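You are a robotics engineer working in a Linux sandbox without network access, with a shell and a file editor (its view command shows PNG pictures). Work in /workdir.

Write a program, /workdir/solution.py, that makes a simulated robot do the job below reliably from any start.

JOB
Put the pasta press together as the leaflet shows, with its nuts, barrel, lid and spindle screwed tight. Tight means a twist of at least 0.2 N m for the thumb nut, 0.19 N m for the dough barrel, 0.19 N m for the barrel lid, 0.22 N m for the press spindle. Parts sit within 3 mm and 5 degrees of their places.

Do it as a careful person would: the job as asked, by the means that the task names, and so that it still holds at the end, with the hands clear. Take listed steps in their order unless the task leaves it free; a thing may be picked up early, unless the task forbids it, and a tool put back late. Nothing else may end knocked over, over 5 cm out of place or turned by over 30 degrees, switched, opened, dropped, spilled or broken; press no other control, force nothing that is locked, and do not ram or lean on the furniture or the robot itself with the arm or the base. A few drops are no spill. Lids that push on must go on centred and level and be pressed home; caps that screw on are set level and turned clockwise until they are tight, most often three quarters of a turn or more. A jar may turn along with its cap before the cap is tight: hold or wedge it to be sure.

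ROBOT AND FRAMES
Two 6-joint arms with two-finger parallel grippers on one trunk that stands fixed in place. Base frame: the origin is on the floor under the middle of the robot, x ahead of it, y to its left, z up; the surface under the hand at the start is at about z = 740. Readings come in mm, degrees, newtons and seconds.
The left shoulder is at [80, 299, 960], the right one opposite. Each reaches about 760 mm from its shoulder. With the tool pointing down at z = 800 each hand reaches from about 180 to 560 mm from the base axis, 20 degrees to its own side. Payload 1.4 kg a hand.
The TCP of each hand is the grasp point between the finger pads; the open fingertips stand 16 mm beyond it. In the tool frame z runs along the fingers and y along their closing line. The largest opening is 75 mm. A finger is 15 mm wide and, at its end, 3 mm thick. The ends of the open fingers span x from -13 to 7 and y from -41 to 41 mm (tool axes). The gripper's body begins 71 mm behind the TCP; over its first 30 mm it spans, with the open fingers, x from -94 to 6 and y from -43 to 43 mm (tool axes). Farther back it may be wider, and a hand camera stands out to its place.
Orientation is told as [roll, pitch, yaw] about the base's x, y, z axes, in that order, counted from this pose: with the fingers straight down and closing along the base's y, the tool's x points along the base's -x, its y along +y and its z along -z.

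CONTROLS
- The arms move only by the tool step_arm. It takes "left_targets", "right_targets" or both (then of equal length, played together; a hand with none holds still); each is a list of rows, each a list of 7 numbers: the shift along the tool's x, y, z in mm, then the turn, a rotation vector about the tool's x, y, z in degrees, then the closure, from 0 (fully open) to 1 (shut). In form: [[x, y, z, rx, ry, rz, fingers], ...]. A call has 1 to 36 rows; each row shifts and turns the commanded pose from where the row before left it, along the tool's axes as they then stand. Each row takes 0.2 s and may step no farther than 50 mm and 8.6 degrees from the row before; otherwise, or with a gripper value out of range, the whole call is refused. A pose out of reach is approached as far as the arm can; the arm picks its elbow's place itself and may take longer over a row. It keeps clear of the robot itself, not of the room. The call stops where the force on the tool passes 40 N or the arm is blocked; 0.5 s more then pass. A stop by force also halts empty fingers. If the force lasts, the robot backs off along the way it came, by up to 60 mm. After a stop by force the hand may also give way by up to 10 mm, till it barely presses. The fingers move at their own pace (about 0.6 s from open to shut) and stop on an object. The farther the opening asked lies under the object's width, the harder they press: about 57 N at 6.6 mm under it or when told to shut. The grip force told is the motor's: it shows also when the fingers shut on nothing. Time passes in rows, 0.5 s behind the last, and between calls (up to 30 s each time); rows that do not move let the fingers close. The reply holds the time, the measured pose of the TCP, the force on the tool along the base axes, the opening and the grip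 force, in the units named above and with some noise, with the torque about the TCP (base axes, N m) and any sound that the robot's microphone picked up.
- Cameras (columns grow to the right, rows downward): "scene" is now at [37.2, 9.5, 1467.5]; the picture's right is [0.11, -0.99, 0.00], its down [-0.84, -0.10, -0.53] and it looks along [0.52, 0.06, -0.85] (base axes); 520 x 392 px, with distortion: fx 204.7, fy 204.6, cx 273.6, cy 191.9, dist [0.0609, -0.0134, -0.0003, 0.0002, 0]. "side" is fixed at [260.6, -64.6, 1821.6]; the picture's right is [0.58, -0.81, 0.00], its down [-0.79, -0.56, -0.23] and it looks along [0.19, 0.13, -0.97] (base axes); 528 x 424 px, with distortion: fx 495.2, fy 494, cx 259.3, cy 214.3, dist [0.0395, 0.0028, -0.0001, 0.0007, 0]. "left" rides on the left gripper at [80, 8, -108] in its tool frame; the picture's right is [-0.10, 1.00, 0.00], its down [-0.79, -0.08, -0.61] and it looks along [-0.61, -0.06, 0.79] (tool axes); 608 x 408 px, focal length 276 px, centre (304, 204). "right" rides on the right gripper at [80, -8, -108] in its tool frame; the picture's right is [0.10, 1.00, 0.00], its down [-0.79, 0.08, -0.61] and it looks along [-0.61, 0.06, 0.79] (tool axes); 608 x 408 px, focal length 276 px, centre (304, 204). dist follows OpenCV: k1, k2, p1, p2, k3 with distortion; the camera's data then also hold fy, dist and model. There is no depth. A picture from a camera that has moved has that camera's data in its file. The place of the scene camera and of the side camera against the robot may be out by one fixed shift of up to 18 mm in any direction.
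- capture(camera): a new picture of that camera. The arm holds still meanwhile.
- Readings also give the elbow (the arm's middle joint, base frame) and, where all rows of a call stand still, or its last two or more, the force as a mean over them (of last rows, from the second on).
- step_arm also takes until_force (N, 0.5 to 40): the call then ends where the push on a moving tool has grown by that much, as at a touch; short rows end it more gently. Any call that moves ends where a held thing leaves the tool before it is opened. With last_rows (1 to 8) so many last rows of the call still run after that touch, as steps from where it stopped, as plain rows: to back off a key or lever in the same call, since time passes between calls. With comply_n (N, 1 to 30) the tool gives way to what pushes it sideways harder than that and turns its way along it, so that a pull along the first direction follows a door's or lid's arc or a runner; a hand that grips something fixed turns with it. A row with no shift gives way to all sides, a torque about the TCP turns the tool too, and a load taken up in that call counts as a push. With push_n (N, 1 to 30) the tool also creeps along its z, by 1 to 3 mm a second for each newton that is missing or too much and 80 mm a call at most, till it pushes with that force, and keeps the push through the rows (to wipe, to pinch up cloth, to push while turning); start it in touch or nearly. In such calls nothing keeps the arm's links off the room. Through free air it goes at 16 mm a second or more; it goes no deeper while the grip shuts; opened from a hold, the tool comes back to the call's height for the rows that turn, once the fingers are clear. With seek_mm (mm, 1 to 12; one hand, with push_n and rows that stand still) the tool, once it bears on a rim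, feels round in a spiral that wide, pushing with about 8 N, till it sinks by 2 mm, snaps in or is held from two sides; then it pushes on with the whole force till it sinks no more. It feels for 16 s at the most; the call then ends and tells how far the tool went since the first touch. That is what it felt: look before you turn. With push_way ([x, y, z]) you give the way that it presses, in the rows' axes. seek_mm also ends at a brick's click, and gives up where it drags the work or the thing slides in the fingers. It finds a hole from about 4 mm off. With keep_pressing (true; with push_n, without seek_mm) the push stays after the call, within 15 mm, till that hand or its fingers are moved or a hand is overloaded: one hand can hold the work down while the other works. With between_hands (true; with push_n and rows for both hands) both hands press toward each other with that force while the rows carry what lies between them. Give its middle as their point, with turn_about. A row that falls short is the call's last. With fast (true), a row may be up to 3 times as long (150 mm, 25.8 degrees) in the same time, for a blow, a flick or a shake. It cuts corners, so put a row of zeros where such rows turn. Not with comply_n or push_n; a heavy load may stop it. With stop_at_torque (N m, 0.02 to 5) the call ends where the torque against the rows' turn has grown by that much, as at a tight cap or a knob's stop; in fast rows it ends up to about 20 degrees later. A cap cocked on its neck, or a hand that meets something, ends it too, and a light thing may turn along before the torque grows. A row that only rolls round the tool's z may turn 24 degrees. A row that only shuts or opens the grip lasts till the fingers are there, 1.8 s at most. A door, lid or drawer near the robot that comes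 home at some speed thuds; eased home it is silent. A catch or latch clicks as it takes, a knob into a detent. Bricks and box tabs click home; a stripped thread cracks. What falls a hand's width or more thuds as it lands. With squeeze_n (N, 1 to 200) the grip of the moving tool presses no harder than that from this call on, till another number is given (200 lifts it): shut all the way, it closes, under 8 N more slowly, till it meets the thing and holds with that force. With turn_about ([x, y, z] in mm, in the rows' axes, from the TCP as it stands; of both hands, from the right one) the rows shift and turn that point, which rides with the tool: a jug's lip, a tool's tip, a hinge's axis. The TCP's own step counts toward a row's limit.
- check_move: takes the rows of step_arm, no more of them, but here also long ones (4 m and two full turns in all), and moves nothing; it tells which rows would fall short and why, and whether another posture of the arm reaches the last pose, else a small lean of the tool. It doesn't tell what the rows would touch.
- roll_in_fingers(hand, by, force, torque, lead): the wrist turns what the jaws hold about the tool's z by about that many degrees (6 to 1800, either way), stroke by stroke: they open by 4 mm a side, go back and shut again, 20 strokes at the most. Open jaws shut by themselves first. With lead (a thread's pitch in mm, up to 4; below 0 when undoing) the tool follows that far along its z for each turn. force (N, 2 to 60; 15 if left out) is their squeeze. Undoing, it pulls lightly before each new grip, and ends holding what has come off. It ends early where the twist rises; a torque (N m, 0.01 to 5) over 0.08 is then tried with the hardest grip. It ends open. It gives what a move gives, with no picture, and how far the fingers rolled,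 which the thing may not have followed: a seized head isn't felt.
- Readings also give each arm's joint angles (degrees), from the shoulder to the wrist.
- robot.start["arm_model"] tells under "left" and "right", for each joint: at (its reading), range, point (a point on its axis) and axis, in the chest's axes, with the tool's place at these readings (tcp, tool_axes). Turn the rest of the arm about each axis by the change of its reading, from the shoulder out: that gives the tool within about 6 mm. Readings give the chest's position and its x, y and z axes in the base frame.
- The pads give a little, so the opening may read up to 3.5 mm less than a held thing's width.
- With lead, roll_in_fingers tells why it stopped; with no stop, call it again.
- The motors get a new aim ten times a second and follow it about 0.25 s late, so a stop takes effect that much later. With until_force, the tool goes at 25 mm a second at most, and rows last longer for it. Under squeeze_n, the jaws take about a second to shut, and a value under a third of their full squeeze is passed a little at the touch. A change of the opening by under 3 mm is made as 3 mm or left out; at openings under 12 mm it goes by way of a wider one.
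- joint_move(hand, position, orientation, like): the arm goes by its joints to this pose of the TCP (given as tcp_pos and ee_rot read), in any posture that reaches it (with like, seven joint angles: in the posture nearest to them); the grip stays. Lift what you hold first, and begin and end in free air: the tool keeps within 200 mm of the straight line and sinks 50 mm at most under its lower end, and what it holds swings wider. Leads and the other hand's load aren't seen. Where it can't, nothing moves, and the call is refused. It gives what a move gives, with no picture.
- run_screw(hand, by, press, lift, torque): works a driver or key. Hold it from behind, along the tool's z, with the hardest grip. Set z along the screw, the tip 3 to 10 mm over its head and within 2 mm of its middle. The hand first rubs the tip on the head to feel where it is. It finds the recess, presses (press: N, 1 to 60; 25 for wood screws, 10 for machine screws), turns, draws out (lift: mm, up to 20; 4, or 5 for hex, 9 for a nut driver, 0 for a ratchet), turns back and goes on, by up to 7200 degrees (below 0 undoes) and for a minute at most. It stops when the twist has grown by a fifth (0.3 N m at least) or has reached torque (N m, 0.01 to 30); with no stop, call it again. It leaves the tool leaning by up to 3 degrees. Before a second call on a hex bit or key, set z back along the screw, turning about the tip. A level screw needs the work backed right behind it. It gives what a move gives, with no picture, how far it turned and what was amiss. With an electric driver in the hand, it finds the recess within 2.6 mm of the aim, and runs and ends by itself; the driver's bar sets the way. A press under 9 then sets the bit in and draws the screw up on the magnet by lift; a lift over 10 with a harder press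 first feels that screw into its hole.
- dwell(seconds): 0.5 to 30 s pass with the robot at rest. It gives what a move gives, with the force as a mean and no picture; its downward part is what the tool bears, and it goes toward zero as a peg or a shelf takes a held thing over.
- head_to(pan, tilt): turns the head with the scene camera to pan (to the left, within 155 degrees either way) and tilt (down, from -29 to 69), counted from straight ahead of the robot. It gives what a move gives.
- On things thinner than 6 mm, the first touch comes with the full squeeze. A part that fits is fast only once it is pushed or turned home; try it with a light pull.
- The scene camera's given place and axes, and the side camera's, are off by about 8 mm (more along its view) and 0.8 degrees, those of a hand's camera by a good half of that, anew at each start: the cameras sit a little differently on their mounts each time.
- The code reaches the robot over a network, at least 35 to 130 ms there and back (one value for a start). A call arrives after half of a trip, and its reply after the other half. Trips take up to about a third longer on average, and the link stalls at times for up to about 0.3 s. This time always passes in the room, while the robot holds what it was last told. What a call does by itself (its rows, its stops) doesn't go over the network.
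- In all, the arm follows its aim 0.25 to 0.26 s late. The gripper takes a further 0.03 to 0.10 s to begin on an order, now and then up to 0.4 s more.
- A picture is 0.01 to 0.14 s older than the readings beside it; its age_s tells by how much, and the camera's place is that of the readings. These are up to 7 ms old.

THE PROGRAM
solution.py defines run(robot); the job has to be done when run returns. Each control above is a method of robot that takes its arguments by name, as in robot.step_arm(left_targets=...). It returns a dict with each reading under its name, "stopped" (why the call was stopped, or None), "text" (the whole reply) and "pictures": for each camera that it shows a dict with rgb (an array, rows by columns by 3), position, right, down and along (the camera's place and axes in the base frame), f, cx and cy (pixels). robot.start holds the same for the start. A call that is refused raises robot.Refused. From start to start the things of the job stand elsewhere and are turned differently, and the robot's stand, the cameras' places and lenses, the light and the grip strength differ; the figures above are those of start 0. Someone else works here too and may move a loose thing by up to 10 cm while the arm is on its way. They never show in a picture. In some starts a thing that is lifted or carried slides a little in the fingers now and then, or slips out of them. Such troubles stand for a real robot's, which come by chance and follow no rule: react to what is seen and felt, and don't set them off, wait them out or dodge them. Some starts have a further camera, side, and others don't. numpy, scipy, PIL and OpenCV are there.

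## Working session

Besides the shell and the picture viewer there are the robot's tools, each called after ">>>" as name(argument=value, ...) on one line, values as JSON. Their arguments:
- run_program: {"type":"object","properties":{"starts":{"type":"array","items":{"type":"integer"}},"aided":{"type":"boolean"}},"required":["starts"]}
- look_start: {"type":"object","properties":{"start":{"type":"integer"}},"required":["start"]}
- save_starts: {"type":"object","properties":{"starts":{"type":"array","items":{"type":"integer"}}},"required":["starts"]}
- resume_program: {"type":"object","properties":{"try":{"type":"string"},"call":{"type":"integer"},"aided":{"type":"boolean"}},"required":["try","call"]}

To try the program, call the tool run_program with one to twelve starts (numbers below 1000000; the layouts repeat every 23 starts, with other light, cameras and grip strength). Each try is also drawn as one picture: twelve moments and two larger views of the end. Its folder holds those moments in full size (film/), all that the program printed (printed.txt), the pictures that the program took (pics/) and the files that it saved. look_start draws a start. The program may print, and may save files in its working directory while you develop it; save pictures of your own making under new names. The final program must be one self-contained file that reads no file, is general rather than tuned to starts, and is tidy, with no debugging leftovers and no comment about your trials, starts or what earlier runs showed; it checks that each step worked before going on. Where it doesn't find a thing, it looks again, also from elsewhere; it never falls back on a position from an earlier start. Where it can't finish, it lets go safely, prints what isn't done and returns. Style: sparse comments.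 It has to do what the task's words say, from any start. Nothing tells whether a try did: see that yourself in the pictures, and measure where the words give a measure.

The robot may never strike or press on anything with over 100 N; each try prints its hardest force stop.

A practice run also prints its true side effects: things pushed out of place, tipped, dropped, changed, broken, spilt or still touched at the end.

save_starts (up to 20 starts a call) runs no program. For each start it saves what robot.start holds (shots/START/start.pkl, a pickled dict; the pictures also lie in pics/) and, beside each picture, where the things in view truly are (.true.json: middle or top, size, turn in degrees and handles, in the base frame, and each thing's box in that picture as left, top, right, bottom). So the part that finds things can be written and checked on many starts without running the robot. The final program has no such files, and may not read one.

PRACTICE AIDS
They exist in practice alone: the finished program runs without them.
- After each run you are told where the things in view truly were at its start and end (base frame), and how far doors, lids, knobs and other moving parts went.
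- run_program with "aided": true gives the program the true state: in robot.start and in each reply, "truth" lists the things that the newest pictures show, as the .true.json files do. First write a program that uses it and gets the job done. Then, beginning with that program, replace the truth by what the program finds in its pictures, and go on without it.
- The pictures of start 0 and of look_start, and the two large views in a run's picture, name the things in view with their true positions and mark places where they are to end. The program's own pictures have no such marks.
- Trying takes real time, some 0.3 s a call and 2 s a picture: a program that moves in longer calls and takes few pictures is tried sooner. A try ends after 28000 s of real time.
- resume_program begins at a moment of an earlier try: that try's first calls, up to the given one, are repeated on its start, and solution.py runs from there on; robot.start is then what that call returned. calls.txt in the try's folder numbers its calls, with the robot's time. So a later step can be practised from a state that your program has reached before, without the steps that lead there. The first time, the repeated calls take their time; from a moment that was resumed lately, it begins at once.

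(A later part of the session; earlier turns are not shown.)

```bash
cd /workdir/dev; cat src/e_arm.py
```

```text
# ---------------------------------------------------------------- clearance

@cache
def gripper_balls(gap):
    """Balls (x, y, z, radius) in the tool frame that fill the fingers, the gripper's body and the camera."""
    balls = []
    for z in (14.5, 9, 3, -4, -12, -21, -31, -42, -54):
        radius = np.interp(-z, [-15, 16, 53], [1.5, 3.2, 11.5])
        far = np.interp(-z, [-16.5, 2, 48, 64], [-3, -18, -48, -58])
        count = int((8 - far) / max(1.6 * radius, 6)) + 2
        balls += [(x, s * (gap / 2 + radius), z, radius)
                  for x in np.linspace(far + radius, 8 - radius, count) for s in (1, -1)]
    wide = max(gap / 2 + 24, 45) - 16
    balls += [(x, y, z, 17) for x in (-8, -32, -56, -79) for y in np.linspace(-wide, wide, 5) for z in (-80, -98)]
    balls += [(-44, 0, z, 42) for z in (-125, -160)] + [(20, 0, -115, 18), (48, 0, -120, 22)]
    balls += [(76, y, -116, 25) for y in (-14, 0, 14)]
    return np.array(balls)


def part_balls(shape, T):
    rims = [np.c_[circle(outer, int(np.clip(outer / 1.5, 6, 24))) + [x, y], np.zeros(int(np.clip(outer / 1.5, 6, 24)))]
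            + [0, 0, z] for x, y, _, outer, foot, top in shape.tubes for z in (foot, top)]
    points = apply(T, np.vstack(rims))
    return np.c_[points, np.zeros(len(points))]


BODY = [(-9840, 0, 0, 10000, 0, 861), (-60, 0, 0, 130, 0, 1500)]  # the robot's own stand and neck


def obstacles(world, but=()):
    """The things that are not held, as upright tubes in the base frame."""
    tubes = BODY + world.strangers
    for thing in world.things:
        if thing.known and thing not in but and thing.parent not in (1, -1):
            tubes += tubes_at(thing.shape, world.pose(thing))
    return np.array(tubes).reshape(-1, 6)


def clearance(balls, tubes):
    low, high = balls[:, :3].min(0) - 50, balls[:, :3].max(0) + 50
    tubes = tubes[(tubes[:, :2] + tubes[:, 3:4] > low[:2]).all(1) & (tubes[:, :2] - tubes[:, 3:4] < high[:2]).all(1)]
    balls = balls[balls[:, 2] - balls[:, 3] < tubes[:, 5].max(initial=0) + 30]
    if not len(balls):
        return 999.0
    r = norm(balls[:, None, :2] - tubes[:, :2], axis=2)
    across = np.maximum(r - tubes[:, 3], np.where(tubes[:, 2] > 0, tubes[:, 2] - r, -999))
    along = np.maximum(tubes[:, 4] - balls[:, 2:3], balls[:, 2:3] - tubes[:, 5])
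    apart = np.hypot(np.maximum(across, 0), np.maximum(along, 0)) + np.minimum(np.maximum(across, along), 0)
    return (apart - balls[:, 3:]).min()


def between(A, B, share):
    return frame(turn(share * turn_of(B[:3, :3] @ A[:3, :3].T)) @ A[:3, :3], (1 - share) * A[:3, 3] + share * B[:3, 3])


def raised(T, by):
    return shift(0, 0, by) @ T


def backed(T, by):
    """The tool's frame drawn back along its fingers and, the more it leans, upward."""
    return raised(T @ shift(0, 0, -by), .4 * by * norm(T[:2, 2]))


def spun(T, axis, angle):
    """The frame T turned clockwise about an upright axis."""
    return shift(*axis[:2], 0) @ frame(rz(-angle)) @ shift(*-axis[:2], 0) @ T


# ---------------------------------------------------------------- moving an arm

class Arm:
    """Moves one arm in true coordinates and works against its joints' friction."""
    PULSE_GAIN = np.array([.6, .75, .6, .55, .45, .5])
    TRAIL = np.array([.3, 1.3, 1.05, 1.4, 1.05, .95])  # how far a moving joint trails its command
    GIVE = np.array([0, .025, .07, .31, .31, .31])  # degrees for each N mm of load per degree
    WEIGHTS = dict(plate=3.5, nut=.5, die=1.5, barrel=2.5, lid=.8, spindle=1.5, dish=.5, piston=.4, leg=.1)

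    def __init__(self, rig, name):
        self.rig, self.world, self.name, self.side = rig, rig.world, name, SIDES[name]
        self.breakaway = np.array([1.05, 2.3, 1.7, 1.8, 1.55, 1.4])  # the pulse that just moves a resting joint
        self.opening, self.held, self.taken_by = 75.0, None, None
        self.q = self.aim = self.gap = self.force = self.moment = self.squeeze = None

    def read(self, reply):
        R = Rotation.from_euler("xyz", reply[self.name + "_ee_rot"], degrees=True).as_matrix() @ DOWN
        q = inverse(self.side, frame(R, reply[self.name + "_tcp_pos"]))
        if q is None or q[2] < BEND + 8:
            j = reply[self.name + "_joint angles"]
            q = np.array([-self.side * j[0], j[1], j[3], j[4], self.side * (90 - j[5]), -self.side * j[6]])
        self.q, self.gap, self.squeeze = q, reply[self.name + "_finger_gap"], reply[self.name + "_gripper_force"]
        self.force, self.moment = np.array(reply[self.name + "_force"]), np.array(reply[self.name + "_moment"])
        if self.aim is None:
            self.aim = q

    def tool(self):
        return self.world.tool(self.side, self.q, self.q - self.aim)

    def joints(self, T, lag=np.zeros(6), rounds=3):
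        """The readings at which the tool truly is at T; None out of reach."""
        near = T @ inv(self.tool()) @ forward(self.side, self.q)
        for _ in range(rounds):
            q = inverse(self.side, near)
            if q is None:
                return None
            near = near @ inv(self.world.tool(self.side, q, lag)) @ T
        return inverse(self.side, near)

    def holding(self, q):
        """The command at which the joints rest at q."""
        if self.held:
            middle = apply(self.world.local(self.held), UP * self.held.shape.height / 2)
            q = q + self.GIVE * self.WEIGHTS[self.held.kind] * self.rates(middle, q)[2]
        return q - [0, .3, .15, 0, 0, 0]

    @staticmethod
    def drag(q):
        """The shoulder's friction grows as the arm stretches out."""
        return np.eye(6)[1] * 1.1 * (levers(q)[0] - .7)

    def balls(self, q, T, gap, load=None):
        elbow, first, second, nominal = links(self.side, q)
        own = gripper_balls(round(gap))
        limb = [first + k * (elbow - first) for k in (0, .2, .4, .7)] + [second]
        balls = [np.c_[apply(T, own[:, :3]), own[:, 3]], np.c_[apply(T @ inv(nominal), limb), np.full(5, 48)]]
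        if load:
            balls.append(part_balls(load.shape, T @ self.world.local(load)))
        return np.vstack(balls)

    def row_count(self, start, end, most=7.8):
        D = inv(forward(self.side, start)) @ forward(self.side, end)
        return int(max(norm(D[:3, 3]) / 44, norm(turn_of(D[:3, :3])) / most, abs(end - start).max() / most)) + 1

    def send(self, aims, opening=None, **options):
        """Plays joint aims, a row each unless they lie too far apart. Returns why it stopped, if it did.

        A new opening is set first, with the arm at rest."""
        rows = []
        for i, aim in enumerate(aims if opening is None else [self.holding(self.q)] * 2 + list(aims)):
            if i == 1 and opening is not None:
                self.opening = opening
            aim = np.clip(aim, LOWEST - 1.7, HIGHEST + 1.7)
            count = self.row_count(self.aim, aim, 20 if options.get("fast") else 7.8)
            for q in np.linspace(self.aim, aim, count + 1)[1:]:
                D, self.aim = inv(forward(self.side, self.aim)) @ forward(self.side, q), q
                rows.append([*map(float, D[:3, 3]), *map(float, turn_of(D[:3, :3])), 1 - self.opening / 75])
        for i in range(0, len(rows), 36):
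            reply = self.rig.call("step_arm", **{self.name + "_targets": rows[i:i + 36]}, **options)
            stopped = reply["stopped"] or ("out of reach" in reply["text"] and "out of reach")
            if stopped:
                TRACE("send stopped", [line for line in reply["text"].splitlines() if "reach" in line], self.force, self.moment)
                self.sync()
                return stopped
        return None

    def sync(self):
        """Makes the commanded pose known again; any stop resets it, for both arms."""
        self.aim = np.clip(self.q, LOWEST, HIGHEST)
        T = forward(self.side, self.aim)
        angles = Rotation.from_matrix(T[:3, :3] @ DOWN).as_euler("xyz", degrees=True)
        self.rig.call("joint_move", hand=self.name, position=T[:3, 3].tolist(), orientation=angles.tolist())

    def follow(self, path, **options):
        """Goes through joint readings, each joint led by as much as it trails. Tells if the twist stopped it."""
        for _ in range(2):
            aims, at, ways = [], self.q, np.zeros(6)
            for q in path:
                ways = np.where(abs(q - at) > .04, np.sign(q - at), ways)
                aims.append(self.holding(q) + ways * (self.TRAIL + self.drag(q)))
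                at = q
            stopped = self.send(aims + aims[-1:], **options)
            if not stopped or "stop_at_torque" in options and "torque" in stopped:
                return bool(stopped)
            if stopped != "out of reach":
                break
            path = path[np.argmin([norm(q - self.q) for q in path]):]
        raise Setback(f"the {self.name} arm was stopped: {stopped}")

    def line(self, start, goal, step):
        D = inv(start) @ goal
        count = int(max(norm(D[:3, 3]) / step, norm(turn_of(D[:3, :3])) / 7)) + 1
        return [self.near(between(start, goal, k / count)) for k in range(1, count + 1)]

    def arc(self, start, axis, angle, step):
        """Joint readings that turn the tool clockwise about an upright axis, beginning gently."""
        angles = np.cumsum(np.minimum(5 * np.arange(1, 40), step))
        angles = np.sign(angle) * np.r_[angles[angles < abs(angle) - 2], abs(angle)]
        return [self.near(spun(start, axis, a)) for a in angles]

    def glide(self, goal, step=15):
        self.follow(self.line(self.tool(), goal, step))

    def near(self, T):
        """Joint readings for T or, out of reach, for a pose drawn in and leaning forward, or else the nearest."""
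        def miss(q):
            M = self.world.tool(self.side, q, np.zeros(6))
            return np.r_[M[:3, 3] - T[:3, 3], 2 * turn_of(M[:3, :3] @ T[:3, :3].T)]

        out = rz(heading(T[:3, 3] - shoulder(self.side)))
        for k in range(25):
            q = self.joints(frame(out @ ry(-2 * k) @ out.T @ T[:3, :3], T[:3, 3] - 4 * k * out[:, 0]), rounds=2)
            if spare(q) > 0:
                return q
        return least_squares(miss, np.clip(self.q, LOWEST + 1, HIGHEST - 1), bounds=(LOWEST, HIGHEST), ftol=1e-3).x

    def travel(self, goal):
        """Goes up, across and down to the goal, clear of all that is known."""
        def column(T, top):
            count = int(np.ceil((top - T[2, 3]) / 30))
            return [self.near(raised(T, by)) for by in np.linspace(0, top - T[2, 3], count + 1)]

        start, tubes, best = self.tool(), np.vstack([obstacles(self.world), (0, 0, 0, 2000, 0, TABLE - 12)]), None
        for rise in (0, 25, 50, 80, 110, 145, 180, 220):
            top = min(max(start[2, 3], goal[2, 3]) + rise, 1060)
            up, down = column(start, max(top, start[2, 3])), column(goal, max(top, goal[2, 3]))[::-1]
            way = norm(forward(self.side, up[-1])[:3, 3] - forward(self.side, down[0])[:3, 3])
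            count = int(max(way / 14, abs(up[-1] - down[0]).max() / 4)) + 1
            room = min(clearance(self.balls(q, self.world.tool(self.side, q, np.zeros(6)),
                                            max(self.gap, self.opening), self.held), tubes)
                       for q in np.linspace(up[-1], down[0], count + 1))
            if best is None or room > best[0]:
                best = room, up[1:] + list(np.linspace(up[-1], down[0], count // 3 + 2)[1:]) + down[1:]
            if room > 20 or (room > 3 and way < 15 and count < 3):
                break
        self.follow(best[1])

    def rates(self, point, q):
        """How a point on the tool and the tool's axes move with each joint."""
        T = forward(self.side, q)
        moved = [forward(self.side, q + .1 * unit) for unit in np.eye(6)]
        return np.array([np.r_[apply(M, point) - apply(T, point), turn_of(M[:3, :3] @ T[:3, :3].T)] for M in moved]).T * 10

    def pulse(self, change):
        """Moves joints by a fraction of a degree with a one-row pulse, and leaves them at rest."""
        before, wanted = self.q, abs(change) > .05
        size = np.sign(change) * wanted * (self.breakaway + self.drag(before) + np.minimum(abs(change) / self.PULSE_GAIN, 3))
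        rest = self.holding(before)
        aims = [rest + size, rest + change * wanted]
        if self.row_count(self.aim, aims[0]) + self.row_count(*aims) > 2:
            aims = [rest]
            for joints in ([1, 1, 0, 0, 0, 0], [0, 0, 1, 0, 1, 0], [0, 0, 0, 1, 0, 1]):
                aims += [aims[-1] + size * joints, aims[-1] + change * wanted * joints]
        if self.send(aims) not in (None, "out of reach"):
            raise Setback(f"the {self.name} arm was stopped")
        excess = ((self.q - before) * np.sign(change) - abs(change)) / (abs(change) + .25)
        self.breakaway = np.clip(self.breakaway - .3 * wanted * np.clip(excess, -1, 1), .8, 3)

    def settle(self, goal, point=(0, 0, 0), across=1.0, along=1.5, twist=3.0, tilt=1.2, tries=7, dip=0):
        """Brings a point on the tool to where it is with the tool at goal, or so that a dip will."""
        limits = np.array([across, across, along, tilt, tilt, twist])
        for _ in range(tries):
            T, J = self.tool(), self.rates(point, self.q)
            error = np.r_[apply(goal, point) - apply(T, point), turn_of(goal[:3, :3] @ T[:3, :3].T)]
            if dip:
                error[:2] -= J[:2, 1] * error[2] / J[2, 1]
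                error[2:] -= J[2:, 1] * -dip / J[2, 1]
            TRACE("settle", error)
            if max(norm(error[:2]) / across, *(abs(error[2:]) / limits[2:])) < 1:
                return True
            weighted, effort = J / limits[:, None], np.diag([3, 1.5, 1.8, .8, .5, .5]) ** 2
            change = np.linalg.solve(weighted.T @ weighted + effort / max(1, norm(error / limits) / 3) ** 2,
                                     weighted.T @ (error / limits))
            if abs(change).max() > 1.5:
                self.follow([self.q + change])
            else:
                self.pulse(change)
        return False

    def dip(self, depth):
        """Lowers the tool by the shoulder joint alone; the other joints rest in their friction."""
        change = np.eye(6)[1] * -depth / self.rates((0, 0, 0), self.q)[2, 1]
        self.follow(np.linspace(self.q, self.q + change, int(abs(depth) / 3) + 2)[1:])

    def relax(self):
        """Takes the command back to where the arm stands."""
        self.send([self.holding(self.q)] * 2)

    def grip(self, opening):
        self.send([], opening)

    def grips(self, slack=4.5):
        """Whether the shut fingers stand as far apart as the thing that they came for is wide."""
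        return max(self.taken_by.hold.width - slack, 1) < self.gap < self.taken_by.hold.width + 3

    def look(self):
        shot = self.rig.call("capture", camera=self.name)["pictures"][self.name]
        return Picture(shot, self.side, self.q, self.q - self.aim, self.gap)


class Rig:
    def __init__(self, robot):
        self.robot, self.world = robot, World()
        self.arms = [Arm(self, name) for name in SIDES]
        for arm in self.arms:
            arm.read(robot.start)

    def call(self, control, **arguments):
        try:
            reply = getattr(self.robot, control)(**arguments)
        except self.robot.Refused as refusal:
            raise Setback(f"{control} was refused: {refusal}") from refusal
        if "left_tcp_pos" in reply:
            for arm in self.arms:
                arm.read(reply)
        return reply
```

```bash
cd /workdir/dev; cat src/f_plans.py
```

```text
# ---------------------------------------------------------------- planning

PINCH = np.array([-1.0, 0, 7])  # the middle of the pads' ends, in the tool frame

# The ways to hold each part: the height of the pinch, the width there, the opening to come with, the side of the
# fingers that the dish's middle lies on, and how far short the fingers stop.
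Hold = namedtuple("Hold", "pinch width opening wall short", defaults=[0, 0])
HOLDS = dict(base=[Hold(48, 8, 34)], dish=[Hold(20, 3.6, 22, 1), Hold(20, 3.6, 22, -1)], leg=[Hold(48, 21.8, 44)],
             plate=[Hold(19.5, 51, 61)], nut=[Hold(13.5, 26.6, 48)], die=[Hold(19.5, 43, 64)],
             barrel=[Hold(58, 57.6, 75)], piston=[Hold(37, 14, 36)], lid=[Hold(13, 58, 75)],
             spindle=[Hold(48, 26, 48), Hold(44, 66, 75, short=5)])
LYING_HOLDS = dict(leg=Hold(45, 21.8, 42, short=4), barrel=Hold(52, 57.6, 75), piston=Hold(17, 44, 64),
                   spindle=Hold(45, 66, 75, short=2))
UPENDED_PINCH = dict(nut=2, die=0, barrel=22, piston=3, lid=4)
# The heights of a part's foot over the table where it meets its place and where it sits, and how far it is led in.
Part = namedtuple("Part", "mouth seat guided")
PARTS = dict(dish=Part(17, 14, 3), leg=Part(95, 14, 81), plate=Part(95, 74, 21), nut=Part(95, 82, 0),
             die=Part(92, 82, 8), barrel=Part(92, 82, 0), piston=Part(159, 100, 38), lid=Part(159, 149, 0),
             spindle=Part(171, 145, 18))
# For each thread: its pitch and length, how far the hand turns to either side, and how far it rises to turn back.
Thread = namedtuple("Thread", "pitch length sweep lift")
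THREADS = dict(nut=Thread(1.25, 7.5, 104, 0), barrel=Thread(2, 5, 104, 0), lid=Thread(2, 5, 104, 0),
               spindle=Thread(1.5, 8.3, 90, 16))
TURNED_IN = ("nut", "barrel", "lid")  # these find their threads only while they turn
TILTS = (0, 10, 20, 30, 38, 45, 51, 56, 60, 63, 66)

Grip = namedtuple("Grip", "yaw tilt hold")
Move = namedtuple("Move", "cost arm thing take put target")
NO_MOVE = Move(np.inf, *[None] * 5)


def grip_frame(foot, grip):
    """The tool's frame when it pinches an upright part."""
    R, point, wall = pointing(grip.yaw, grip.tilt), foot + grip.hold.pinch * UP, grip.hold.wall
    if wall:
        R, point = R @ rx(-11 * wall), point - 46.9 * wall * R[:, 1]
    return frame(R, point - R @ (PINCH + grip.hold.short * UP))


def upended(T):
    """The frame that the grips on a part at T are counted in: level if it stands, else tipped as the part is."""
    if not toppled(T):
        return shift(*T[:3, 3])
    return frame(ry(180) if lean(T) > 155 else rz(heading(T[:, 2])) @ ry(lean(T)), T[:3, 3])


def tool_on(T, grip):
    return upended(T) @ grip_frame(np.zeros(3), grip)


def ease(arm, frames, gap, tubes):
    """The cost of standing at these tool frames, from the posture and the room left; inf if it cannot be."""
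    cost, room = 0, 99
    for T in frames:
        q = arm.joints(T, rounds=1)
        if spare(q) < 1:
            return np.inf
        balls = arm.balls(q, T, gap)
        room = min(room, clearance(balls, tubes), 3 * (balls[:, 2] - balls[:, 3] - TABLE).min() + 5)
        cost = max(cost, 1 - ramp(spare(q), 0, 14) + (q[5] / 150) ** 2 + (q[4] / 50) ** 2)
    return cost + 4 * (1 - ramp(room, 0, 14)) ** 2 if room > 1 else np.inf


def yaws_at(arm, point):
    return heading(point - shoulder(arm.side)) + np.arange(-96, 97, 12)


def overhung(world, thing):
    """Whether a rising part would meet the handle of the standing spindle."""
    spindle, rim = world.one("spindle"), part_balls(thing.shape, world.pose(thing))[:, :2]
    return thing is not spindle and spindle in loose_things(world) and gaps_to(world, spindle, rim).min() < 6


def plan_takes(arm, thing, tilts):
    """For each way of holding a thing, the grips that take it, as (cost, grip), the best first."""
    world, kind = arm.world, thing.kind
    T, tubes = world.pose(thing), obstacles(world, [thing])

    def cost(grip):
        G, extra = grip_frame(T[:3, 3], grip), ((grip.tilt - 10) / 28) ** 2
        near = tubes
        if by_ends(grip.hold):
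            extra += 9
        elif kind == "spindle":
            extra += (wrap(grip.yaw - heading(T[:, 0]), 180) / 26) ** 4
            near = np.vstack([tubes, tubes_at(thing.shape, T)[-4:]])
        return extra + max(ease(arm, [G, backed(G, 25), backed(G, 55)], grip.hold.opening, near),
                           ease(arm, [G, raised(G, 25)], grip.hold.width, tubes))

    def by_ends(hold):
        return kind == "spindle" and hold.width > 60

    for tilt, hold in product(() if overhung(world, thing) else tilts, HOLDS[kind]):
        yaws = heading(T[:, 1]) + np.array([0, 180]) if by_ends(hold) else yaws_at(arm, T[:3, 3])
        yield sorted((cost(grip), grip) for grip in (Grip(yaw, tilt, hold) for yaw in yaws))


def plan_move(arm, thing, targets, holds):
    """The best way for an arm to set a thing at one of the target frames, given the ways to take it."""
    world, kind, part = arm.world, thing.kind, PARTS[thing.kind]
    tubes, best = obstacles(world, [thing]), Move(np.inf, arm, thing, None, None, targets[0])

    def put_cost(grip, target, fitted):
        foot = target[:3, 3] + UP * fitted * max(part.mouth - part.seat - 9, 0)
        G = grip_frame(foot, grip)
        frames = [G, raised(G, 14)] + [backed(G, 35)] * (grip.tilt > 0)
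        if fitted and kind in TURNED_IN:
            frames.append(grip_frame(foot + 8 * UP, grip._replace(yaw=heading(foot - shoulder(arm.side)))))
        elif fitted and part.guided > 9:
            deep = raised(G, 9 - part.guided)
            frames += [deep, backed(deep, 30), backed(deep, 65)]
        return ease(arm, frames, min(grip.hold.width + 10, 75), tubes)

    for takes, target in product(holds, targets):
        fitted = target[2, 3] > TABLE + 1
        if kind == "plate":
            pairs = [(cost, take, take.yaw + heading(target[:, 0]) - take_yaw(arm, thing, take) + k)
                     for cost, take in takes for k in (0, 120, 240)]
        else:
            pairs = [(*takes[0], yaw) for yaw in yaws_at(arm, target[:3, 3])[-3 * (fitted and kind in TURNED_IN):]]
        for cost, take, yaw in pairs:
            put = take._replace(yaw=yaw)
            if cost < best.cost and (cost := cost + put_cost(put, target, fitted)) < best.cost:
                best = Move(cost, arm, thing, take, put, target)
    return best


def take_yaw(arm, thing, take):
    """The heading of a thing at the moment when it is taken."""
    T = arm.world.pose(thing)
    return heading((grip_frame(UP, take) @ T if thing is arm.held else T)[:, 0])


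def cheapest(moves):
    return min(moves, key=lambda move: move.cost, default=NO_MOVE)


def plan_righting(arm, thing, spots):
    """The best move that stands a toppled part up at one of the spots, or leaves it there so that later moves can."""
    def cost(T, grip):
        G = tool_on(T, grip)
        return ease(arm, [G, backed(G, 25), backed(G, 55)], grip.hold.opening, tubes)

    def across(tilts, hold):
        return [Grip(90 - 90 * s, s * tilt, hold) for tilt in tilts for s in (1, -1)]

    def standing(take, target):
        puts = [take._replace(yaw=yaw + 180 * (take.tilt < 0)) for yaw in yaws_at(arm, target[:3, 3])[2:-2]]
        return cheapest(Move(cost(target, put), arm, thing, take, put, target) for put in puts)

    def raising(T):
        return cheapest(end._replace(cost=end.cost + (end.cost < np.inf and cost(T, end.take))) for end in ends)

    shape, T, tubes = thing.shape, arm.world.pose(thing), obstacles(arm.world, [thing])
    hold = LYING_HOLDS.get(thing.kind, HOLDS[thing.kind][0])
    ends = [cheapest(standing(take, resting(shape, spot)) for spot in spots) for take in across(TILTS[3:9], hold)]
    if lean(T) > 155:
        hold = hold._replace(pinch=UPENDED_PINCH[thing.kind])
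        takes = [min((cost(T, take := put._replace(yaw=yaw)), take, put) for yaw in range(0, 360, 15))
                 for put in across((125, 135, 142), hold)]
        best = cheapest(Move(20 + cost(T, grip) + cost(target, grip), arm, thing, grip, grip, target)
                        for grip in (Grip(yaw, 172, hold) for yaw in range(0, 360, 20))
                        for target in (resting(shape, spot, 0, 180) for spot in spots))
    else:
        takes, best = [(cost(T, grip), grip, grip) for grip in across(range(40, 150, 10), hold)], raising(T)
    for spot, yaw in product(spots[:2], range(0, 360, 20)) if min(takes)[0] + 4 < best.cost else ():
        target = resting(shape, spot, yaw, 90)
        then = 4 + raising(target).cost
        best = cheapest([best] + [Move(first + then + cost(target, put), arm, thing, take, put, target)
                                  for first, take, put in takes if first + then < best.cost])
    return best


def trail(middle, rod, goal):
    """The ways of a rod and of the base's middle when that rod is pulled straight till the middle is at goal."""
    end = rod + goal - middle
    for _ in range(4):
        rods, tail, middles = np.linspace(rod, end, 13), rod + (middle - rod) * 1.9, []
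        for p in rods:
            tail = p + (tail - p) * norm(middle - rod) * 1.9 / norm(tail - p)
            middles.append(p + (tail - p) / 1.9)
        end = end + goal - middles[-1]
    return rods, np.array(middles)


def map_cells():
    return MAP_CORNER + CELL * np.dstack(np.mgrid[:MAP_SIZE[0], :MAP_SIZE[1]])


def cell_of(xy):
    return tuple(np.clip(np.round((xy - MAP_CORNER) / CELL).astype(int), 0, np.subtract(MAP_SIZE, 1)).T)


def free_table(world, pics):
    """For each cell of the map, how far the table round it bears nothing but known things."""
    wood = sum(pic.from_above(np.uint8(pic.colour("wood") > 128) * pic.clear, TABLE) for pic in pics)
    seen = sum(pic.from_above(pic.clear, TABLE) for pic in pics)
    free, cells = wood > np.maximum(.25 * seen, .5), map_cells()
    for thing in world.things:
        if thing.known:
            free |= norm(cells - world.pose(thing)[:2, 3], axis=2) < thing.shape.radius + 10 + .4 * thing.shape.height
    free = cv2.morphologyEx(np.uint8(free), cv2.MORPH_CLOSE, np.ones((5, 5)))
    taken = (free == 0) & (seen > .5) & (cells[..., 0] > 260)
    world.strangers = [(*xy, 0, 8, TABLE, TABLE + 50) for xy in cells[::6, ::6][
        (taken & (cv2.dilate(free, np.ones((13, 13))) > 0))[::6, ::6]]]
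    return CELL * cv2.distanceTransform(np.pad(free, 1), cv2.DIST_L2, 5)[1:-1, 1:-1]


def reach(side, xy):
    return norm(xy - shoulder(side)[:2], axis=-1)


def loose_things(world):
    return [t for t in world.things if t.known and t.parent is None and t.kind != "base"]


def gaps_to(world, thing, points):
    """How far each point of the table lies from a thing's outline."""
    return np.min([norm(points - [x, y], axis=-1) - r for x, y, _, r, _, _ in tubes_at(thing.shape, world.pose(thing))], 0)


def corridor(world, site):
    """Where the base's middle may pass on its way to the site."""
    B = world.pose(world.one("base"))
    rod = max(apply(B, np.c_[RODS, np.zeros(3)])[:, :2], key=lambda p: (p - B[:2, 3]) @ (site - B[:2, 3]))
    return np.vstack([np.linspace(B[:2, 3], site, 13), trail(B[:2, 3], rod, site)[1]])


def in_the_way(world, way, margin=14, margin_at_end=24):
    def blocks(gaps):
        return gaps.min() < min(DISC.radius + margin, gaps[0] - 2) or gaps[-1] < DISC.radius + margin_at_end
    return [t for t in loose_things(world) if blocks(gaps_to(world, t, way))]


def plan_site(world, free):
    """Where to bring the base so that both arms can work over it with the fingers straight down."""
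    middle = world.pose(world.one("base"))[:2, 3]

    def cost(site):
        way, far = corridor(world, site), [reach(side, site) for side in (1, -1)]
        if free[cell_of(way)].min() < min(DISC.radius + 10, free[cell_of(middle)] - 3):
            return np.inf
        return (sum(dict(holder=50, spindle=6).get(t.kind, 1) for t in in_the_way(world, way))
                + max(min(far) - 360, 0) / 5 + min(max(max(far) - 405, 0) / 12, 8) + norm(site - middle) / 150)

    sites = np.mgrid[290:440:10, -300:301:10].reshape(2, -1).T.astype(float)
    return min((site for site in sites if 320 < min(reach(1, site), reach(-1, site)) < 380), key=cost)


def spare_spots(world, free, thing, near, sides, way=None):
    """Bare spots on the table for a thing, the best first; the arms on these sides are to reach them."""
    spots = np.mgrid[200:620:15, -620:540:15].reshape(2, -1).T.astype(float)
    room = np.min([free[cell_of(spots)] + 10] + [gaps_to(world, t, spots) for t in world.things
                                                 if t.known and t.parent is None and t is not thing], 0)
    press = world.pose(world.one("base"))[None, :2, 3] if way is None else way
    room = np.minimum(room, norm(spots[:, None] - press, axis=2).min(1) - DISC.radius - 25) - thing.shape.radius
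    cost = 5 * (1 - ramp(room, 10, 65)) ** 2 + norm(spots - near, axis=1) / 400
    cost += sum(np.maximum(abs(reach(side, spots) - 370) - 60, 0) / 35 for side in sides)
    return [spots[i] for i in np.argsort(cost) if room[i] > 20 and (thing.parent or norm(spots[i] - near) > 40)]


def plan_haul(arms, site):
    """The best next pull at one of the base's rods: (cost, arm, grip, the rod's way)."""
    world = arms[0].world
    base = world.one("base")
    B, tubes, best = world.pose(base), obstacles(world, [base]), (np.inf, None, None, None)
    middle, rods = B[:2, 3], apply(B, np.c_[RODS, np.zeros(3)])
    left = norm(site - middle)
    lead = np.r_[(site - middle) * 60 / left, 0]  # the soft arm is commanded this far ahead
    for short, (i, rod) in product([k for k in (0, 15, 30, 50, 80, 120, 170) if k < .7 * left], enumerate(rods)):
        if (rod[:2] - middle) @ (site - middle) < 15 * left and left - short > 70:
            continue
        way, middles = trail(middle, rod[:2], site + (middle - site) * short / left)
        if in_the_way(world, middles, 6, 6) or abs(norm(middles[-1] - site) - short) > 5:
            continue
        way, swerve = np.c_[way, np.full(len(way), rod[2])], norm(middles - np.linspace(*middles[[0, -1]], 13), axis=1).max()
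        others = np.vstack([tubes] + [[*p[:2], 0, 4, TABLE, TABLE + 95] for p in np.delete(rods, i, 0)])
        for arm, tilt, aside in product(arms, (5, 15, 25, 33, 40), range(-45, 46, 15)):
            grip = Grip(heading(way[6] - shoulder(arm.side)) + aside, tilt, HOLDS["base"][0])
            G, cost = grip_frame(rod, grip), (short > 0) + short / 80 + (tilt / 40) ** 2 + swerve / 20
            for frames, gap, near in (([G, backed(G, 30), backed(G, 60)], 34, others),
                                      ([grip_frame(p, grip) for p in way[3::3]], 30, tubes),
                                      ([grip_frame(way[-1] + lead, grip)], 8, np.array(BODY))):
                cost += ease(arm, frames, gap, near) if cost < best[0] else 0
            best = min(best, (cost, arm, grip, way), key=lambda plan: plan[0])
    return best
```

```bash
cd /workdir/dev; cat src/g_hands.py
```

```text
# ---------------------------------------------------------------- looking, taking and putting

# Poses from which the left hand looks over the table: x, y, z, yaw, tilt. The right hand mirrors them.
SURVEY = [(290, 380, 1000, 5, 0), (400, 400, 980, -70, 12), (440, 400, 990, 15, 12), (530, 280, 990, 0, 28),
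          (470, 110, 990, -10, 24), (400, 120, 970, 45, 10), (270, 170, 1000, 10, 0), (330, 150, 1000, -35, 0),
          (280, 110, 990, -80, 0)]
PARK = (230, 500, 1000, 45, 0)
FLOORS = dict(base=(12, 95), dish=(20,), plate=(82,), barrel=(159,))  # where a falling part may land on the press
GAZE = np.array([-.61, 0, .79])  # where the camera looks, past the TCP


def station(side, x, y, z, yaw, tilt):
    return frame(pointing(side * yaw, tilt), [x, side * y, z])


def seen(thing, least=.5):
    return (thing.match or 0) >= least


class Hands(Rig):
    def __init__(self, robot):
        super().__init__(robot)
        self.free = self.active = self.busy = None
        self.rounds = self.hauls = 0

    def use(self, arm):
        """Parks the other arm."""
        if arm is not self.active:
            if self.active:
                self.active.travel(station(self.active.side, *PARK))
            self.active = arm
            arm.sync()

    def look(self, arm, turned=None):
        """Takes a picture and learns from it; one thing in it may have been turned."""
        pic = arm.look()
        if turned and turned.shape.period and turned.kind != "base":
            self.world.find_heading(pic, turned)
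        self.world.observe(pic)
        SHOW(self, pic)
        return pic

    def survey(self):
        """Pictures of the whole table, each time from other places."""
        change, pics = np.array([-15, 20, 0, 12, 3]) * (0, 1, -1)[self.rounds % 3], []
        self.rounds += 1
        for arm in self.arms:
            self.use(arm)
            arm.opening = 75
            for pose in SURVEY + [PARK]:
                arm.travel(station(arm.side, *(pose + change)))
                pics.append(arm.look() if self.free is None else self.look(arm))
        return pics

    def pick_out(self, pics):
        """Finds upright things whose places are not known."""
        world = self.world
        missing = [t for t in world.things if not t.known]
        locate(world, pics, 2)
        found = [t for t in missing if t.known]
        for pic in pics if found else ():
            world.observe(pic)
        world.strangers = [s for s in world.strangers if all(gaps_to(world, t, np.array(s[:2])) > 30 for t in found)]
        TRACE("picked out", [(t.kind, t.known and self.world.pose(t)[:2, 3]) for t in missing])

    def views(self, point, distance, low=0, turned=None):
        """Pictures of a point from several sides, some of them from lower down."""
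        arm = min(self.arms, key=lambda arm: reach(arm.side, point[:2]) - 90 * (arm is self.active))
        for aside, tilt in ((0, 0), (-40, low), (40, low), (80, 0), (-80, 0), (0, -20), (-50, -15), (50, -15)):
            R = pointing(heading(point - shoulder(arm.side)) + aside, tilt)
            T = frame(R, point - distance * R @ GAZE)
            if reach(arm.side, T[:2, 3]) > 215:
                q = arm.near(T)
                if clearance(arm.balls(q, self.world.tool(arm.side, q, np.zeros(6)), 75), obstacles(self.world)) > 12:
                    self.use(arm)
                    arm.opening = 75
                    arm.travel(T)
                    yield self.look(arm, turned)

    def inspect(self, thing):
        """Measures anew how a part sits on the press; tells whether it is seen there."""
        top, matches = apply(self.world.pose(thing), UP * thing.shape.height), []
        self.world.loosen(thing, [1, 1, 3, 2, 2, 4 * (thing.shape.period > 0)])
        for _ in islice(self.views(top, 60 + .5 * (TABLE + 160 - top[2]), 20, thing), 5):
            if thing.match is not None:
                matches.append(thing.match)
            if len(matches) > 1 and not .45 < np.mean(matches) < .7:
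                break
        TRACE("inspected", thing.kind, np.array(matches), self.world.local(thing)[:3, 3], TRUTH(thing.kind))
        return bool(matches) and np.mean(matches) > .62

    def examine(self, thing, T):
        """Looks closely at a place; tells whether the part is there, and notes how it rests."""
        world, matches = self.world, []
        world.lay(thing, T, 0)
        pics = list(islice(self.views(T[:3, 3] + 12 * UP, 60 + thing.shape.height, 22), 3))
        thing.known = False
        if pics:
            world.lay(thing, T if T[2, 3] > TABLE + 1 else best_pose(world, pics, thing, T[:2, 3]), 2.5)
        for pic in pics * 2:
            world.observe(pic)
            if thing.match is not None:
                matches.append(thing.match)
        thing.known = bool(matches) and np.mean(matches) > .62
        TRACE("examined", thing.kind, np.array(matches), apply(world.pose(thing), UP * thing.shape.height / 2), lean(world.pose(thing)), TRUTH(thing.kind))
        return thing.known

    def spot(self, thing, pics, fell_on_press, tried):
        """Looks for a thing in these pictures, and examines the likeliest places not yet tried."""
        world = self.world
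        if thing.kind == "base":
            self.pick_out(pics)
            return thing.known
        floors = [TABLE + z for kind, heights in FLOORS.items() for z in heights
                  if fell_on_press and (kind == "base" or world.one(kind).fitted)]
        upright = sorted((c for z in [TABLE] + floors for c in candidates(world, pics, thing, 2, z)), key=best_first)
        odd = unexplained(world, pics, self.free)
        TRACE("spots", [(round(s, 2), T[:3, 3].round()) for s, T in upright[:3]], [(round(s, 2), xy) for s, xy in odd[:4]])
        places = [T for score, T in upright if score > .27][:2] + [resting(thing.shape, xy) for _, xy in odd]
        for T in islice((T for T in places if all(norm(T[:3, 3] - p) > 12 for p in tried)), 2 + len(pics) // 6):
            tried.append(T[:3, 3])
            if self.examine(thing, T):
                return True
        return False

    def refind(self, thing):
        """Looks for a thing round where it was, then all over the table."""
        last, pics, tried = np.r_[self.world.pose(thing)[:2, 3], TABLE], [], []
        over_press = gaps_to(self.world, self.world.one("base"), last[:2]) < 40
        thing.known = False
        for pic in islice(self.views(last, 285), 4):
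            pics.append(pic)
            if len(pics) > 1 and self.spot(thing, pics, over_press, tried):
                return
        if not self.spot(thing, self.survey(), True, tried):
            raise Setback(f"the {thing.kind} was not found")

    def sight(self, arm, thing, spread=0):
        """Looks at a thing from where the arm stands."""
        self.world.loosen(thing, [spread, spread, 0, 0, 0, spread * (thing.shape.period > 0)])
        self.look(arm, spread and thing)
        if not seen(thing):
            raise Setback(f"the {thing.kind} is not where it was")

    def come_to(self, arm, thing, grip, foot=(0, 0, 0), far=55):
        """Brings the open fingers round a thing."""
        def goal():
            T = self.world.pose(thing)
            turned = wrap(heading(T[:, 0]) - planned, 180) if thing.kind == "spindle" and not toppled(T) else 0
            return tool_on(T @ shift(*foot), grip._replace(yaw=grip.yaw + turned))

        planned = heading(self.world.pose(thing)[:, 0])
        self.use(arm)
        self.busy, arm.taken_by, arm.opening = thing, grip, grip.hold.opening
        arm.travel(backed(goal(), far))
        self.sight(arm, thing, 2)
        arm.glide(backed(goal(), far / 2))
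        self.sight(arm, thing)
        arm.settle(backed(goal(), far / 2), PINCH, across=3, along=6, twist=5, tilt=2.5, tries=4)
        arm.glide(goal(), step=8)
        arm.settle(goal(), PINCH, across=2, along=2.5, twist=4, tilt=1.5, tries=4)
        self.sight(arm, thing)
        arm.settle(goal(), PINCH, across=1.2, along=1.5, twist=4)

    def take(self, move):
        world, arm, thing, grip = self.world, move.arm, move.thing, move.take
        self.come_to(arm, thing, grip)
        L = inv(arm.tool()) @ world.pose(thing)
        TRACE("take", thing.kind, "pinch at", apply(L, [0, 0, grip.hold.pinch]), "lean", turn_of(arm.tool()[:3, :3] @ tool_on(world.pose(thing), grip)[:3, :3].T))
        arm.grip(0)
        TRACE("gap", arm.gap, arm.squeeze)
        if not arm.grips():
            raise Setback(f"the {thing.kind} is not between the fingers")
        spot = grip.hold.pinch * UP - 46.9 * grip.hold.wall * inv(L)[:3, 1] * [1, 1, 0]
        L = shift(0, -apply(L, spot)[1], 0) @ L
        world.place(thing, L, [2, 1, 1.5, 3, 2, 2] if grip.hold.wall else [.7, .6, .5, 1.5, 1.2, 1.5], arm.side)
        arm.held = thing
        arm.follow([arm.near(raised(arm.tool(), by)) for by in (8, 20, 35)])
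        self.check_hold(arm)

    def check_hold(self, arm):
        """Makes sure that the thing is still held, and finds where it lies in the fingers."""
        world, thing = self.world, arm.held
        if not arm.grips(6):
            raise Setback(f"the {thing.kind} slipped out")
        world.loosen(thing, [.3, .1, .3, .3, .8, .3])
        pic = self.look(arm)
        for size in (1, 2.5):
            if not seen(thing, .87 if size == 1 else .7):
                world.reconsider(pic, thing, size * np.array([1.5, .2, 2.5, .6, 3, 1.2]))
        TRACE("held", thing.match, world.local(thing)[:3, 3], turn_of(world.local(thing)[:3, :3] @ thing.axes.T), arm.gap, "truth", TRUTH(thing.kind))
        if not seen(thing):
            raise Setback(f"the {thing.kind} is not seen in the fingers")

    def carrying(self, move, target):
        """The tool's frame that has the held thing at the target."""
        L = self.world.local(move.thing)
        yaw = heading((grip_frame(UP, move.put) @ L)[:, 0])
        if move.thing.kind == "plate":
            yaw += wrap(heading(target[:, 0]) - yaw, 120)
        return upended(target) @ frame(rz(yaw)) @ inv(L)

    def let_go(self, arm):
        """Opens the fingers; returns the thing's last frame."""
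        thing, arm.held = arm.held, None
        T = arm.tool() @ self.world.local(thing)
        self.world.lay(thing, T, 1.5)
        arm.relax()
        arm.grip(min(arm.taken_by.hold.width + 16, 75))
        return T

    def withdraw(self, arm, by=65):
        start = arm.tool()
        arm.follow([arm.near(backed(start, k)) for k in np.linspace(0, by, int(by / 12) + 1)[1:]])

    def set_down(self, move):
        arm, thing = move.arm, move.thing
        arm.travel(raised(self.carrying(move, move.target), 25))
        self.check_hold(arm)
        goal = raised(self.carrying(move, move.target), 5)
        arm.glide(goal, step=8)
        arm.settle(goal, self.world.local(thing)[:3, 3], across=6, along=3, twist=15)
        arm.dip((arm.tool() @ self.world.local(thing))[2, 3] - move.target[2, 3] + 2)
        TRACE("set down", (arm.tool() @ self.world.local(thing))[:3, 3], lean(arm.tool() @ self.world.local(thing)))
        self.let_go(arm)
        self.withdraw(arm)
        self.sight(arm, thing)

    def plan_aside(self, arm, thing, holds, sides=(), way=None):
        """A move to a bare spot that this arm and the arms on these sides reach."""
        T = arm.tool() @ self.world.local(thing) if thing is arm.held else self.world.pose(thing)
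        best = NO_MOVE
        for rank, spot in enumerate(spare_spots(self.world, self.free, thing, T[:2, 3], {arm.side, *sides}, way)[:20:4]):
            move = plan_move(arm, thing, [resting(thing.shape, spot, heading(T[:, 0]))], holds)
            cost = move.cost + .2 * rank + sum(max(reach(side, spot) - 430, 0) / 30 for side in sides)
            if cost < best.cost:
                best = move._replace(cost=cost)
            if best.cost < 2 + .4 * rank:
                break
        return best

    def set_aside(self, thing, sides=(), way=None):
        """Moves a thing to a bare spot or, if it is hemmed in, one of its neighbours."""
        xy = self.world.pose(thing)[:2, 3]
        near = [t for t in loose_things(self.world)
                if t.kind in PARTS and t is not thing and gaps_to(self.world, t, xy) < thing.shape.radius + 90]
        for part in [thing] + sorted(near, key=lambda t: gaps_to(self.world, t, xy)):
            move = cheapest(self.plan_aside(arm, part, list(plan_takes(arm, part, TILTS)), sides, way) for arm in self.arms)
            TRACE("ASIDE", part.kind, move.cost, move.arm and move.arm.name, move.take, move.put, None if move.target is None else move.target[:2, 3])
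            if move.cost < np.inf:
                self.take(move)
                self.set_down(move)
                return
        raise Setback(f"there is no way to move the {thing.kind}")

    def stand_up(self, thing):
        """Sets a toppled part upright, in several moves if need be."""
        world = self.world
        for _ in range(4):
            if toppled(T := world.pose(thing)):
                spots = {arm: spare_spots(world, self.free, thing, T[:2, 3], [arm.side])[:24:8] for arm in self.arms}
                move = cheapest(plan_righting(arm, thing, spots[arm]) for arm in self.arms)
                TRACE("RIGHTING", thing.kind, move.cost, move.arm and move.arm.name, move.take, move.put, None if move.target is None else (move.target[:3, 3], lean(move.target)))
                if move.cost == np.inf:
                    break
                self.take(move)
                self.set_down(move)
                if not toppled(T := world.pose(thing)) and not self.examine(thing, T):
                    raise Setback(f"the {thing.kind} is not where it was put")
        if toppled(world.pose(thing)):
            raise Setback(f"there is no way to stand the {thing.kind} up")

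    def free_hand(self):
        """Sets down what the working hand holds and draws it back."""
        arm = self.active
        thing = arm.held
        arm.sync()
        if thing and arm.grips(8) and abs(arm.taken_by.tilt) <= TILTS[-1]:
            move = self.plan_aside(arm, thing, [[(0, arm.taken_by)]])
            if move.cost < np.inf:
                self.set_down(move)
                return
        if thing and arm.grips(8):
            arm.glide(raised(arm.tool(), TABLE - part_balls(thing.shape, arm.tool() @ self.world.local(thing))[:, 2].min()))
        if thing:
            self.let_go(arm)
        elif not arm.opening:
            arm.grip(min(arm.gap + 18, 75))
        if arm.tool()[2, 3] < 985:
            self.withdraw(arm, 75)

    def haul(self, site):
        """Pulls the base toward the site by one of its rods."""
        world, base = self.world, self.world.one("base")
        cost, arm, grip, way = plan_haul(self.arms, site)
        if cost == np.inf:
            raise Setback("no rod of the base can be reached")
        TRACE("HAUL", cost, arm.name, grip, way[0], way[-1])
        foot = apply(inv(world.pose(base)), way[0])
        self.come_to(arm, base, grip, foot, 62)
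        arm.grip(0)
        if not arm.grips():
            raise Setback("the rod is not between the fingers")
        goal, start, lag = grip_frame(way[-1], grip), arm.tool(), np.zeros(6)
        for q in arm.line(start, goal, 18) + [arm.near(goal)] * 4:
            if (goal - arm.tool())[:2, 3] @ (goal - start)[:2, 3] < 5 * norm((goal - start)[:2, 3]):
                break
            if arm.send(np.linspace(arm.aim, q + lag, 4)[1:]):
                break
            lag = np.clip(arm.aim - arm.q, -15, 15)
        TRACE("hauled", arm.tool()[:3, 3], goal[:3, 3], lag, arm.force)
        arm.relax()
        B = world.pose(base)
        world.stand(base, B[:2, 3] + apply(arm.tool(), PINCH)[:2] - way[0, :2], heading(B[:, 0]), 0)
        arm.grip(30)
        self.withdraw(arm, 80)
        self.refind(base)
        TRACE("base now", world.pose(base)[:2, 3], heading(world.pose(base)[:, 0]), TRUTH("base"))

    def bring_base(self):
        """Clears a way for the base and pulls it to where both arms can work over it."""
        world, base, site = self.world, self.world.one("base"), None
        for _ in range(14):
            middle = world.pose(base)[:2, 3]
            near, far = sorted(reach(side, middle) for side in (1, -1))
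            there = middle[0] > 255 and 300 < near < 378 + 3 * max(self.hauls - 4, 0) and far < 405 + 15 * self.hauls
            if site is None and not there:
                site = plan_site(world, self.free)
            way = middle[None] if there else corridor(world, site)
            blockers = [t for t in in_the_way(world, way, margin_at_end=16 if there else 24) if t.kind in PARTS]
            TRACE("SITE", site, there, [t.kind for t in blockers])
            if blockers:
                self.set_aside(min(blockers, key=lambda t: world.pose(t)[0, 3]), way=way)
            elif there:
                return
            else:
                self.hauls += 1
                self.haul(site)
            CHECKPOINT(self, "bring_base")
        raise Setback("the base does not come to its site")
```

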